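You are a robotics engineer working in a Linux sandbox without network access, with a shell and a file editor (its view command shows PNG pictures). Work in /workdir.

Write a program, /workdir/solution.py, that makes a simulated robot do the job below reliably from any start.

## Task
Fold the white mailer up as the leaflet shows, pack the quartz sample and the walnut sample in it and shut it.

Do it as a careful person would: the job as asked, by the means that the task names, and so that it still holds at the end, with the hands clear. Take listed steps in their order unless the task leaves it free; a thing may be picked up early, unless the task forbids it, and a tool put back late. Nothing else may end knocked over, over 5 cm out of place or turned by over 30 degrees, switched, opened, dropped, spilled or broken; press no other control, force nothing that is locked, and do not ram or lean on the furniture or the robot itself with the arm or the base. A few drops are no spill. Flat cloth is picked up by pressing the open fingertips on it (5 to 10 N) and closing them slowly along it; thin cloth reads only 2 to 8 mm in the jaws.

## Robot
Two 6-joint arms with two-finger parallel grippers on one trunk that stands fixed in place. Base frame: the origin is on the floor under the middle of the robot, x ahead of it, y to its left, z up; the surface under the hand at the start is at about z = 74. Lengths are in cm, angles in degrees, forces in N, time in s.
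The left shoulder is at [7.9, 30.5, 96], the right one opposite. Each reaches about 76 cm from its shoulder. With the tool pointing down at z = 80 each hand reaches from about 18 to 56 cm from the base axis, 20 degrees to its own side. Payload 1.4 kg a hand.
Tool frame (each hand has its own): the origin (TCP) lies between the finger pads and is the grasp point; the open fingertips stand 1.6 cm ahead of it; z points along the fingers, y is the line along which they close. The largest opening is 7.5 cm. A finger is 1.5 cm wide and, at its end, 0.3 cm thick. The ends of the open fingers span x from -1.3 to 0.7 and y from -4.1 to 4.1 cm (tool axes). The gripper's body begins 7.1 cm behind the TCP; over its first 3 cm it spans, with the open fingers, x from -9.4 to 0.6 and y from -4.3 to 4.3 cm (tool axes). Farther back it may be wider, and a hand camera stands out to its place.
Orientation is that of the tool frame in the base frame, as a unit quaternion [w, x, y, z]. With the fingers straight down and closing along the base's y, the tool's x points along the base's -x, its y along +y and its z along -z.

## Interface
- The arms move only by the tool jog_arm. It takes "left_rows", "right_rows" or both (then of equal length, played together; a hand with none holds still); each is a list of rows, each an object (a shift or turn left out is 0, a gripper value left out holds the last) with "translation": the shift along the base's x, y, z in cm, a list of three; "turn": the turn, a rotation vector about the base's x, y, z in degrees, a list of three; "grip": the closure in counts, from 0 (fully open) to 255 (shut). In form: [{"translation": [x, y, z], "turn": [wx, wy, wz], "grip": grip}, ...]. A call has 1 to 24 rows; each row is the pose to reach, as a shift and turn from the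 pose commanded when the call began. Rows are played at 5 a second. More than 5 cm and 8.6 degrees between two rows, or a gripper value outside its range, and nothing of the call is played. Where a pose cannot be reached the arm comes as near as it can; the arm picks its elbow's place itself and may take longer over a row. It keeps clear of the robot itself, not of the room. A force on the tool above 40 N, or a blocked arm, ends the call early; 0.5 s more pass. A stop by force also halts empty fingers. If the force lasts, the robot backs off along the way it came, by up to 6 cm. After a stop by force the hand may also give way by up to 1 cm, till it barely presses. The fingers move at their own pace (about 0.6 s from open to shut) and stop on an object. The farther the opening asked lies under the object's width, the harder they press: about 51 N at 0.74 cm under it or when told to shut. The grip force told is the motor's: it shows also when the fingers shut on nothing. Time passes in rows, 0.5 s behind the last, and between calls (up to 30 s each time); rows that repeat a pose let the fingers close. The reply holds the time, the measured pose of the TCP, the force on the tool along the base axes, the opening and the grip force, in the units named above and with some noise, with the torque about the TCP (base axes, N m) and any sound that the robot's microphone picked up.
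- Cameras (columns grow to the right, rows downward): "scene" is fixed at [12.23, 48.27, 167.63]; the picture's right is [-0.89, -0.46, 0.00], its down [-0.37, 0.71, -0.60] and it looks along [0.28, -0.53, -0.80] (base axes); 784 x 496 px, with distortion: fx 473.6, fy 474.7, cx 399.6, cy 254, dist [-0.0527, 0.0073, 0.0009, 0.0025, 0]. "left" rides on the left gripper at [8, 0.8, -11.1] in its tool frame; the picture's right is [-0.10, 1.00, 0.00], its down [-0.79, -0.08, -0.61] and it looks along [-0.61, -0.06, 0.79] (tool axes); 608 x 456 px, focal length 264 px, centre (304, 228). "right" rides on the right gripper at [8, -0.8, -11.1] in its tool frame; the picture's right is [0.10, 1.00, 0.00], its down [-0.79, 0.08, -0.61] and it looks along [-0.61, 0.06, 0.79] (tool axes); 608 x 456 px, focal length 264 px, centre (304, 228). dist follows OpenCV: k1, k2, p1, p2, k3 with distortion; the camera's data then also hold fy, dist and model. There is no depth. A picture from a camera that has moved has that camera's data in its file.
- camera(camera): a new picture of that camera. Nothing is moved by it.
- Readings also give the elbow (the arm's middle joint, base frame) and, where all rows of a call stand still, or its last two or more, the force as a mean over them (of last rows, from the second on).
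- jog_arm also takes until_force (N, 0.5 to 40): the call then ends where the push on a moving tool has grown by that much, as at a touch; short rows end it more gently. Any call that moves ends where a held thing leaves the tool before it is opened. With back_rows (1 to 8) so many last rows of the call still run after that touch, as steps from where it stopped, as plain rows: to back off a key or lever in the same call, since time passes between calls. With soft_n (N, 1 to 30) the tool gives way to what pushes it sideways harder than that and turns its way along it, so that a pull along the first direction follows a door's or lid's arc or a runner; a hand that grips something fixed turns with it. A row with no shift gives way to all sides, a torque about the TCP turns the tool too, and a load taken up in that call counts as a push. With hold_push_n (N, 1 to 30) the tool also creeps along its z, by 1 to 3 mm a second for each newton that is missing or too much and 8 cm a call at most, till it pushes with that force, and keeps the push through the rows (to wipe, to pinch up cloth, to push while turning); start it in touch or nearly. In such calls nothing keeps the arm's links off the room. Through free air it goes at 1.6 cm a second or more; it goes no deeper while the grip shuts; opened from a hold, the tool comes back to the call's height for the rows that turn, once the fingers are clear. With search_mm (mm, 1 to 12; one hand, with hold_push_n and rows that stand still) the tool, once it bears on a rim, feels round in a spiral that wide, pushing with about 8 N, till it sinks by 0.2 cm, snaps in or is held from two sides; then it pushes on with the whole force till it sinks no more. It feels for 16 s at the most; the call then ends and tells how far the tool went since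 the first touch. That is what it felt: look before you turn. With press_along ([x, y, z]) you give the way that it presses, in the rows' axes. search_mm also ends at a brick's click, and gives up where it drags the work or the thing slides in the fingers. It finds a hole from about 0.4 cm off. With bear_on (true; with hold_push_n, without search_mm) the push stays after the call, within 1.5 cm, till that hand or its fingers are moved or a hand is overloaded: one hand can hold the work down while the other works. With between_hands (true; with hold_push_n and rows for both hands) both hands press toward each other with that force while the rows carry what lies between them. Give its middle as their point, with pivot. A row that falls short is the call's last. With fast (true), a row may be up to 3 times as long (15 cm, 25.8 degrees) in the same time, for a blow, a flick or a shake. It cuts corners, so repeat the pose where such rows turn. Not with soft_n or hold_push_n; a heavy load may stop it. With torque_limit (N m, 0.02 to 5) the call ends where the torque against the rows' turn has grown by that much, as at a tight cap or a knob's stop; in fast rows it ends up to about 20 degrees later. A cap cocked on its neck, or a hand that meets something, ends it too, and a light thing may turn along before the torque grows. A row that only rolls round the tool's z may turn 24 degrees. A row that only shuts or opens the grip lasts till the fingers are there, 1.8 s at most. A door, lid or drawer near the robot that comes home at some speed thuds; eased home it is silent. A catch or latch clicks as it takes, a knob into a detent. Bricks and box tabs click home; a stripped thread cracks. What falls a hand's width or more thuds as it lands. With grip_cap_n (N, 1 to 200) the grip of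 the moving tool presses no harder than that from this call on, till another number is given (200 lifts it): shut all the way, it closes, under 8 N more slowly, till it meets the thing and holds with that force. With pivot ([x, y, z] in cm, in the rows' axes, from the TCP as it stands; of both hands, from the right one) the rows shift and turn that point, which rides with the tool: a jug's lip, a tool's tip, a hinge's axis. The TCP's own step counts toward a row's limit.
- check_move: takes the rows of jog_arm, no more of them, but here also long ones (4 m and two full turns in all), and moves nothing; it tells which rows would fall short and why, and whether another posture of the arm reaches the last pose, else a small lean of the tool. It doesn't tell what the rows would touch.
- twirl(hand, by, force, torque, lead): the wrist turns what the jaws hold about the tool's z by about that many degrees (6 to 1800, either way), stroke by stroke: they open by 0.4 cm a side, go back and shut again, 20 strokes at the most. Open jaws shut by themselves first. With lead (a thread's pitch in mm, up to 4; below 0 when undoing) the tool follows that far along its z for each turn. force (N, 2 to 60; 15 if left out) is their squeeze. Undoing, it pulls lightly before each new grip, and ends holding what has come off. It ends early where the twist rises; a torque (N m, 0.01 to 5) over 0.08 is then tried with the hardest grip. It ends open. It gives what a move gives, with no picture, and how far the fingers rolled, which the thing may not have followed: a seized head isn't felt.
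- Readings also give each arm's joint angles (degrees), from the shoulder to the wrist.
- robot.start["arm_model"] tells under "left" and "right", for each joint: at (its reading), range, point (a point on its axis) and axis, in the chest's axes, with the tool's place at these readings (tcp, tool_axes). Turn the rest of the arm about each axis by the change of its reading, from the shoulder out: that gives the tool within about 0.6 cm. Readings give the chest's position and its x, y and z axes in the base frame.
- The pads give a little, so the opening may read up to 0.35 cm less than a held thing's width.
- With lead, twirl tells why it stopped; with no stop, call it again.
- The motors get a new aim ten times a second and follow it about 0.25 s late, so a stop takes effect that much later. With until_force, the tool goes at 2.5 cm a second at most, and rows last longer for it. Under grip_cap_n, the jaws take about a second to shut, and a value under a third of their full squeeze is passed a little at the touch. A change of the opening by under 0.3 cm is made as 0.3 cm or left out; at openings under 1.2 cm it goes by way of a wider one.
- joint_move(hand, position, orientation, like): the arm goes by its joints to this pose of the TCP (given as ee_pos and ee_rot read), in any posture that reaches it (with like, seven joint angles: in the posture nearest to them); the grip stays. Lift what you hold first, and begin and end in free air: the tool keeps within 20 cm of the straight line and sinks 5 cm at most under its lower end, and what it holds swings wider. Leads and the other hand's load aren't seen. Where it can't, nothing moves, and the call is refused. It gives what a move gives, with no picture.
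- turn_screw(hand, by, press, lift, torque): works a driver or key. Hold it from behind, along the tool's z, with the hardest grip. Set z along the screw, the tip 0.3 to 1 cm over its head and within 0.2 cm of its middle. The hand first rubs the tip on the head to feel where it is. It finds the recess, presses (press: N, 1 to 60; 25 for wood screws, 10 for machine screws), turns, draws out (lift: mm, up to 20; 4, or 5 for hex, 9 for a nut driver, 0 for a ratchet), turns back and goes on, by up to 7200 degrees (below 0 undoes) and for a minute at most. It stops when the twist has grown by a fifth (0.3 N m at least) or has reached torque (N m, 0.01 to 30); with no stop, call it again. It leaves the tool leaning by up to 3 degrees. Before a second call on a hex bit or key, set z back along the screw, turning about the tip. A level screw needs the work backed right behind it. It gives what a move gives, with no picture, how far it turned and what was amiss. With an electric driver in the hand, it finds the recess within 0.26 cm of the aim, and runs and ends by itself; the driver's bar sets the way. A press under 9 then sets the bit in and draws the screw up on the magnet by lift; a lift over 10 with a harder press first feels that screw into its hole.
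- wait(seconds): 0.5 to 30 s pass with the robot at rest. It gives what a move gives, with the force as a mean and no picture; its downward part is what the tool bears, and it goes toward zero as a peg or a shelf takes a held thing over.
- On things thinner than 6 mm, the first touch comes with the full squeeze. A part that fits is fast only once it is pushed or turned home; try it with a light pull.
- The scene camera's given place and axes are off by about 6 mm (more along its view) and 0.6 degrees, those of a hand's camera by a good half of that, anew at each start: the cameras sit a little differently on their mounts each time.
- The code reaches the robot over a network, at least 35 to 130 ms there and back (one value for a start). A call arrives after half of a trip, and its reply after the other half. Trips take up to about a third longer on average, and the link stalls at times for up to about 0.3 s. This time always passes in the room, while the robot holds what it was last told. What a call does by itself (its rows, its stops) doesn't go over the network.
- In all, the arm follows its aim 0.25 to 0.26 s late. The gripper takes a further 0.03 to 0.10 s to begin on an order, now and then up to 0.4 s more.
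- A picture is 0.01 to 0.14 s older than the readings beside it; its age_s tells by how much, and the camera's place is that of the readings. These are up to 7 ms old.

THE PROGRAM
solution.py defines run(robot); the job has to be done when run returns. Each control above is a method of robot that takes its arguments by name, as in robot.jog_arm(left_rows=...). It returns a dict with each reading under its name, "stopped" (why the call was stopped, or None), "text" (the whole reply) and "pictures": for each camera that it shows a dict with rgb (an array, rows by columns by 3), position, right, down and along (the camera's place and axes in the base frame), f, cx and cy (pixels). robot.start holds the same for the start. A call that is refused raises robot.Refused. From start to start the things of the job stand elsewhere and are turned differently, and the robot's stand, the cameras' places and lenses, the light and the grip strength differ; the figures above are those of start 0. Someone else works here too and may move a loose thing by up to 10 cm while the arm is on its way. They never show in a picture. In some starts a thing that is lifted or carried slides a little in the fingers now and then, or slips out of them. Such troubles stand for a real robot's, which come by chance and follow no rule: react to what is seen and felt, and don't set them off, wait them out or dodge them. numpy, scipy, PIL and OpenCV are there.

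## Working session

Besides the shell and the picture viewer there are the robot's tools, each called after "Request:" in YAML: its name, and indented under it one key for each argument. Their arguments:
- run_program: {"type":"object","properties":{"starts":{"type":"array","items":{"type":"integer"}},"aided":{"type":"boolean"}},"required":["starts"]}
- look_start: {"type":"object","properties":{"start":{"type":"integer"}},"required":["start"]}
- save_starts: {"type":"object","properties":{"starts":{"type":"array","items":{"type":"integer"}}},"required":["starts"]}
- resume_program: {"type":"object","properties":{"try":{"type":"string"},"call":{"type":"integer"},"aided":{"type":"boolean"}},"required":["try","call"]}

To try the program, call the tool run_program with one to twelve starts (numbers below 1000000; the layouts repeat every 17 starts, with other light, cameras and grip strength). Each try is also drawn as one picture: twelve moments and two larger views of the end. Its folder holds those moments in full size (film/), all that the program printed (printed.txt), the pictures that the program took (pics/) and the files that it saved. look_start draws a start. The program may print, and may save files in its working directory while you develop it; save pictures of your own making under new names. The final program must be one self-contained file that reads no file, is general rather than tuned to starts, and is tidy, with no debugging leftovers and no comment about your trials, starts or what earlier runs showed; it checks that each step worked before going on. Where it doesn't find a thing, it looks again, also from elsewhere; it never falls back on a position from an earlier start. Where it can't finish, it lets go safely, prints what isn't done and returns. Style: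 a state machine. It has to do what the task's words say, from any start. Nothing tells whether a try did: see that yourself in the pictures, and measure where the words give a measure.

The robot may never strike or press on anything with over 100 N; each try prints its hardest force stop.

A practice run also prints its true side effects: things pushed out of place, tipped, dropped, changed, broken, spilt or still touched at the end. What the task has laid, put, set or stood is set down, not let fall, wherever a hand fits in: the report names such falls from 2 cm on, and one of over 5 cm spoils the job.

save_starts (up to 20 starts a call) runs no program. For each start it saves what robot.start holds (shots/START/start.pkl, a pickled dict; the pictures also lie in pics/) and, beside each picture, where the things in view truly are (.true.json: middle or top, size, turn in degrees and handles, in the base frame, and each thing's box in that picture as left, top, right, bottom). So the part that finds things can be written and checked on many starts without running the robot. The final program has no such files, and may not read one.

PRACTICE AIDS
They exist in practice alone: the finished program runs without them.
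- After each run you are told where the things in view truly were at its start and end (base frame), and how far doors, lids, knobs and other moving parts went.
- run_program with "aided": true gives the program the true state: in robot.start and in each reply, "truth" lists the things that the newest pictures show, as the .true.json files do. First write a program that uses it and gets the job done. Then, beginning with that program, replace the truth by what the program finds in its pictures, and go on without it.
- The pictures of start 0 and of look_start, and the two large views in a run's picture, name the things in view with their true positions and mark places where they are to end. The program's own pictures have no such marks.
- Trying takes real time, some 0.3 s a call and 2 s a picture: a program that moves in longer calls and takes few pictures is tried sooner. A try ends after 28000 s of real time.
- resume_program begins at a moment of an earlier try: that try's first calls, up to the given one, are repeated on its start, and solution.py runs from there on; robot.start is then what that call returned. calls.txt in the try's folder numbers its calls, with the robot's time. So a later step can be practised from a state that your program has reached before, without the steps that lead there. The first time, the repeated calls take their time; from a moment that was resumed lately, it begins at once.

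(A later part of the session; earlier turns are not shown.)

```bash
cd /workdir; ls; ls src dev; wc -l src/*; cat b.sh; cat o.sh
```

```text
b.sh
dev
o.sh
pics
runs
shots
solution.py
src
start0
dev:
aid.py
aid2.py
base.py
c1.py
c2.py
c3.py
c4.py
c5.py
c6.py
c7.py
c8.py
c9.py
cam.py
dbg.py
dbg2.py
e1.py
e2.py
e3.py
e4.py
e5.py
kin.py
lab.py
lab2.py
mkstate.py
mont.py
o2.py
off.py
rig.py
shape.py
sim.py

src:
10_geo.py
20_arm.py
30_mailer.py
40_see.py
42_find.py
45_room.py
50_rig.py
60_job.py
62_samples.py
65_drag.py
70_walls.py
75_sides.py
80_lid.py
   96 src/10_geo.py
   71 src/20_arm.py
  144 src/30_mailer.py
  231 src/40_see.py
   37 src/42_find.py
   75 src/45_room.py
  115 src/50_rig.py
  196 src/60_job.py
   29 src/62_samples.py
   60 src/65_drag.py
  149 src/70_walls.py
  183 src/75_sides.py
  101 src/80_lid.py
 1487 total
#!/bin/bash
# b.sh experiment [statefile]
cd /workdir; cat src/[1-8]*.py dev/dbg2.py dev/aid2.py $2 dev/$1.py > solution.py; python -c "exec(open('solution.py').read())"
#!/bin/bash
cd /workdir; n=$(ls -d runs/* | tail -1 | cut -c6-8); for d in runs/${n}_*; do echo "== $d"; cat $d/out.txt; done; date
```

```bash
cd /workdir; cat src/10_geo.py src/20_arm.py src/30_mailer.py
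```

```text
import itertools
import math
import re

import cv2
import numpy as np

# ------------------------------------------------------------------ geometry
# Poses are 4 x 4 matrices; lengths are in cm, angles in degrees.

BENCH = 74.0
X, Y, Z = np.eye(3)


def unit(v):
    v = np.asarray(v, float)
    return v / np.linalg.norm(v)


def cos_sin(angle):
    return math.cos(math.radians(angle)), math.sin(math.radians(angle))


def heading(angle):
    return np.array([*cos_sin(angle), 0.0])


def wrap(angle):
    return (angle + 180) % 360 - 180


def rotation(vector):
    return cv2.Rodrigues(np.radians(np.asarray(vector, float)))[0]


def rotation_vector(matrix):
    return np.degrees(cv2.Rodrigues(np.ascontiguousarray(matrix[:3, :3]))[0].ravel())


def pose(place=(0, 0, 0), axes=None):
    result = np.eye(4)
    result[:3, 3] = place
    if axes is not None:
        result[:3, :3] = axes
    return result


def shifted(six):
    """The pose of a shift (first three numbers) and a rotation vector (last three)."""
    return pose(six[:3], rotation(six[3:]))


def turned(axis, point, angle):
    axes = rotation(np.asarray(axis, float) * angle)
    return pose(point - axes @ point, axes)


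def inverse(frame):
    return pose(-frame[:3, :3].T @ frame[:3, 3], frame[:3, :3].T)


def carry(frame, points):
    return np.asarray(points, float) @ frame[:3, :3].T + frame[:3, 3]


def axes_from(z, x):
    z = unit(z)
    x = unit(np.asarray(x, float) - z * np.dot(x, z))
    return np.column_stack([x, np.cross(z, x), z])


def apart(a, b):
    """Distance and angle between two poses."""
    return np.linalg.norm(a[:3, 3] - b[:3, 3]), np.linalg.norm(rotation_vector(b[:3, :3] @ a[:3, :3].T))


def between(a, b, share):
    turn = rotation_vector(b[:3, :3] @ a[:3, :3].T)
    return pose(a[:3, 3] + share * (b[:3, 3] - a[:3, 3]), rotation(share * turn) @ a[:3, :3])


def twist(axis, point):
    """The motion of one degree about an axis, as velocity at the origin and spin."""
    return np.radians(np.concatenate([np.cross(point, axis), axis]))


def free_twists(frame):
    """The motions of one cm along, and one degree about, each axis of a frame."""
    axes = frame[:3, :3].T
    return [np.concatenate([a, np.zeros(3)]) for a in axes] + [twist(a, frame[:3, 3]) for a in axes]


def yaw_of(frame):
    return math.degrees(math.atan2(frame[1, 0], frame[0, 0]))


# ------------------------------------------------------------------ the arms

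HANDS = ('left', 'right')
SHOULDER = {'left': np.array([6.0, 30.0, 96.0]), 'right': np.array([6.0, -30.0, 96.0])}
LINKS = np.array([(0, 0, 0), (2.0, 0, 0), (0, 0, 26.4), (0, 0, 25.23), (0, 0, 7.4), (0, 0, 0)])
JOINT_AXES = (Z, Y, Y, Y, -X, Z)
WRIST = np.array([-4.45, 0.0, -16.6])
JOINT_LOW = np.array([-148, -88, 10, -74.2, -88, -118])
JOINT_HIGH = np.array([148, 118, 161, 101.8, 88, 118])
TIP = np.array([0, 0, 1.6])


def link_frames(hand, joints):
    """The frame of each link, and last that of the tool."""
    frames = [pose(SHOULDER[hand])]
    for link, axis, angle in zip(LINKS, JOINT_AXES, joints):
        frames.append(frames[-1] @ pose(link, rotation(axis * angle)))
    return frames[1:] + [frames[-1] @ pose(-WRIST)]


def joint_twists(frames):
    return [twist(f[:3, :3] @ axis, f[:3, 3]) for f, axis in zip(frames, JOINT_AXES)]


def solve_joints(hand, tool):
    """The joint angles for a pose of the tool; the elbow is straight where that is too far."""
    wrist = carry(tool, WRIST) - SHOULDER[hand]
    yaw = math.atan2(wrist[1], wrist[0])
    axes = rotation(-Z * math.degrees(yaw)) @ tool[:3, :3]
    side = math.asin(max(-1.0, min(1.0, axes[1, 2])))
    pitch = math.atan2(axes[0, 2], axes[2, 2]) % (2 * math.pi)
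    across = np.array([math.cos(pitch), 0, -math.sin(pitch)])
    roll = math.atan2(-across @ axes[:, 1], across @ axes[:, 0])
    upper, fore, last = LINKS[2:5, 2]
    out = math.hypot(wrist[0], wrist[1]) - LINKS[1, 0] - last * math.sin(pitch)
    up = wrist[2] - last * math.cos(pitch)
    bend = math.acos(max(-1.0, min(1.0, (out ** 2 + up ** 2 - upper ** 2 - fore ** 2) / (2 * upper * fore))))
    lift = math.atan2(out, up) - math.atan2(fore * math.sin(bend), upper + fore * math.cos(bend))
    return np.degrees([yaw, lift, bend, pitch - lift - bend, side, roll])


def joint_margin(joints):
    return float(min((joints - JOINT_LOW).min(), (JOINT_HIGH - joints).min()))


def make_balls():
    """Balls that together make up an arm: link (6 is the tool), finger's side or 0, middle and radius."""
    finger = [(0, 0.15, 1.15, 0.5), (-0.1, 0.25, 0.3, 0.65), (-1.2, 0.25, 0.1, 0.55), (-0.1, 0.4, -1.0, 0.8),
              (-1.4, 0.4, -1.0, 0.7), (-2.6, 0.4, -1.2, 0.6), (-0.3, 0.6, -2.6, 1.0), (-2.1, 0.6, -2.6, 0.9),
              (-3.9, 0.6, -2.7, 0.9), (-0.6, 1.0, -4.5, 1.3), (-3.2, 1.0, -4.5, 1.3), (-5.8, 1.0, -4.6, 1.2),
              (-0.6, 1.3, -6.2, 1.4), (-3.0, 1.3, -6.3, 1.4), (-5.5, 1.3, -6.3, 1.4), (-8.0, 1.3, -6.3, 1.4)]
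    balls = [(6, side, x, side * y, z, r) for side in (1, -1) for x, y, z, r in finger]
    balls += [(6, 0, x, y, -8.4, 1.6) for x in (-8, -5.6, -3.2, -0.8) for y in (-3, -1, 1, 3)]
    balls += [(6, 0, -4.45, 0, z, 3.2) for z in (-12, -15, -18)]
    balls += [(6, 0, x, 0, -12.5, 1.0) for x in (0, 2, 4, 6)] + [(6, 0, 8.7, 0, -12.3, 2.2)]
    balls += [(3, 0, x, 0, z, 3.5) for x, z in ((-3, 7.4), (-6, 7.4), (0, 3.5), (-4.5, 2.5), (0, 0))]
    balls += [(2, 0, -5.5 + k * 0.8, 0, 4 * k, 4.0) for k in range(6)] + [(1, 0, 0, 0, z, 4.5) for z in range(2, 30, 5)]
    balls = np.array(balls)
    return balls[:, 0].astype(int), balls[:, 1], balls[:, 2:5], balls[:, 5]


BALL_LINK, BALL_SIDE, BALL_MIDDLE, BALL_RADIUS = make_balls()


def arm_balls(hand, joints, opening):
    """The middles of an arm's balls."""
    frames = np.array(link_frames(hand, joints))[BALL_LINK]
    local = BALL_MIDDLE + np.outer(BALL_SIDE, Y) * opening / 2
    return np.einsum('nij,nj->ni', frames[:, :3, :3], local) + frames[:, :3, 3]


# ------------------------------------------------------------------ the mailer
# Its frame: x to the right, y from the front wall to the lid, z up from the middle of the floor's thickness.

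CARD = 0.3
FLOOR_X, FLOOR_Y = 9.85, 5.66
EAR_X, WING_X = 9.49, 8.75
WALL = 6.3
LID = 10.95
SIDES = {1: '+', -1: '-'}


def mirrored(points, sx, sy=1):
    return [(sx * x, sy * y) for x, y in points]


def both_halves(points):
    return points + mirrored(points, -1)[::-1]


def half_planes(outline):
    """The outward normal of each side of a convex outline, and how far along it that side lies."""
    out = np.cross(np.roll(outline, -1, 0) - outline, Z)
    out *= (np.sign(((outline - outline.mean(0)) * out).sum(1)) / np.linalg.norm(out, axis=1))[:, None]
    return out, (outline * out).sum(1)


class Panel:
    """A panel of the flat blank: the crease that joins it to its parent, its outline and its cut edges."""

    def __init__(self, parent, crease, outward, outline, cuts=()):
        self.parent = parent
        self.crease = np.array([*crease, 0.0])
        self.outward = np.array([*outward, 0.0])
        self.axis = np.cross(self.outward, Z)
        self.outline = np.array([(x, y, 0.0) for x, y in outline])
        self.middle = self.outline.mean(0)
        self.normals, self.bounds = half_planes(self.outline)
        self.cuts = [np.array([(x, y, 0.0) for x, y in line]) for line in cuts]


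def make_panels():
    ear = [(EAR_X, 5.98), (14.4, 5.98), (14.8, 6.4), (14.8, 10.2), (12.25, 11.62), (EAR_X, 11.8)]
    wing = [(WING_X, 12.15), (9.5, 12.2), (10.5, 12.65), (11.5, 13.3), (12.5, 14.4), (14.17, 16.9), (14.17, 20.45),
            (WING_X, 22.35)]
    tuck = both_halves([(8.3, 22.9), (8.3, 26.32), (7.98, 27.52), (7.1, 28.4), (5.9, 28.72)])
    panels = {
        'floor': Panel(None, (0, 0), (0, 1), both_halves([(FLOOR_X, -FLOOR_Y), (FLOOR_X, FLOOR_Y)]),
                       [mirrored([(9.0, 1.8), (9.0, 4.15)], sx, sy) for sx in SIDES for sy in SIDES]),
        'front': Panel('floor', (0, -FLOOR_Y), (0, -1), both_halves([(9.6, -FLOOR_Y), (9.6, -12.0)]),
                       [mirrored([(1.3, -12.0), (9.4, -12.0)], s) for s in SIDES]),
        'back': Panel('floor', (0, FLOOR_Y), (0, 1), both_halves([(9.6, FLOOR_Y), (9.6, 11.95)])),
        'lid': Panel('back', (0, 11.95), (0, 1), both_halves([(WING_X, 11.95), (WING_X, 22.9)])),
        'tuck': Panel('lid', (0, 22.9), (0, 1), tuck, [tuck]),
    }
    for s, tag in SIDES.items():
        def strip(parent, x0, y0, x1, y1, more=()):
            edges = [[(x0, y0), (x1, y1)], *more]
            return Panel(parent, (s * x0, 0), (s, 0), mirrored([(x0, -y0), (x1, -y1), (x1, y1), (x0, y0)], s),
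                         [mirrored(edge, s, sy) for edge in edges for sy in SIDES])

        def flap(parent, x, outline):
            return Panel(parent, (s * x, 0), (s, 0), outline, [outline])
        panels['front ear' + tag] = flap('front', EAR_X, mirrored(ear, s, -1))
        panels['back ear' + tag] = flap('back', EAR_X, mirrored(ear, s))
        panels['wing' + tag] = flap('lid', WING_X, mirrored(wing, s))
        panels['outer' + tag] = strip('floor', FLOOR_X, 5.84, 16.15, 5.84)
        panels['rim' + tag] = strip('outer' + tag, 16.15, 5.44, 16.82, 5.44)
        panels['inner' + tag] = strip('rim' + tag, 16.82, 5.44, 23.0, 5.12,
                                      ([(23.0, 0), (23.0, 1.6)], [(23.3, 2.3), (23.3, 3.7)]))
    return panels


PANELS = make_panels()
NAMES = list(PANELS)
HINGES = NAMES[1:]


def lineage(name):
    return [] if name is None else [name] + lineage(PANELS[name].parent)


CARRIES = np.array([[hinge in lineage(name) for hinge in HINGES] for name in NAMES], float)


def edge_samples(spacing=0.7):
    """Points on the cut edges and creases: panel, place, way along, way out of the panel, parent across a crease."""
    samples = []
    for index, panel in enumerate(PANELS.values()):
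        lines = [(a, b, -1) for cut in panel.cuts for a, b in zip(cut, cut[1:])]
        if panel.parent:
            ends = [p for p in panel.outline if abs((p - panel.crease) @ panel.outward) < 0.01]
            lines.append((*ends, NAMES.index(panel.parent)))
        for a, b, parent in lines:
            count = max(1, round(np.linalg.norm(b - a) / spacing) - 1)
            along = unit(b - a)
            out = np.cross(along, Z) * np.sign(np.cross(along, Z) @ (a - panel.middle))
            samples += [(index, a + (b - a) * (k + 1) / (count + 1), along, out, parent) for k in range(count)]
    return [np.array(column) for column in zip(*samples)]


EDGE_PANEL, EDGE_POINT, EDGE_ALONG, EDGE_OUT, EDGE_PARENT = edge_samples()


class Mailer:
    """Where the mailer lies and how far each crease is folded."""

    def __init__(self, frame, angles=None):
        self.frame = frame
        self.angles = {**dict.fromkeys(HINGES, 0.0), **(angles or {})}

    @classmethod
    def lying(cls, x, y, yaw, angles=None):
        return cls(pose((x, y, BENCH + CARD / 2), rotation(Z * yaw)), angles)

    @property
    def centre(self):
        return self.frame[:3, 3]

    @property
    def yaw(self):
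        return yaw_of(self.frame)

    def folded(self, angles):
        return Mailer(self.frame, {**self.angles, **angles})

    def level(self):
        return Mailer.lying(*self.centre[:2], self.yaw, self.angles)

    def moved(self, motion):
        """The mailer after a motion that is given in its own frame."""
        return Mailer(self.frame @ motion, self.angles)

    def frames(self):
        """For each panel the pose that carries it from the flat blank to where it is."""
        frames = {'floor': self.frame}
        for name in HINGES:
            panel = PANELS[name]
            frames[name] = frames[panel.parent] @ turned(panel.axis, panel.crease, self.angles[name])
        return frames

    def outlines(self):
        return {name: carry(frame, PANELS[name].outline) for name, frame in self.frames().items()}
```

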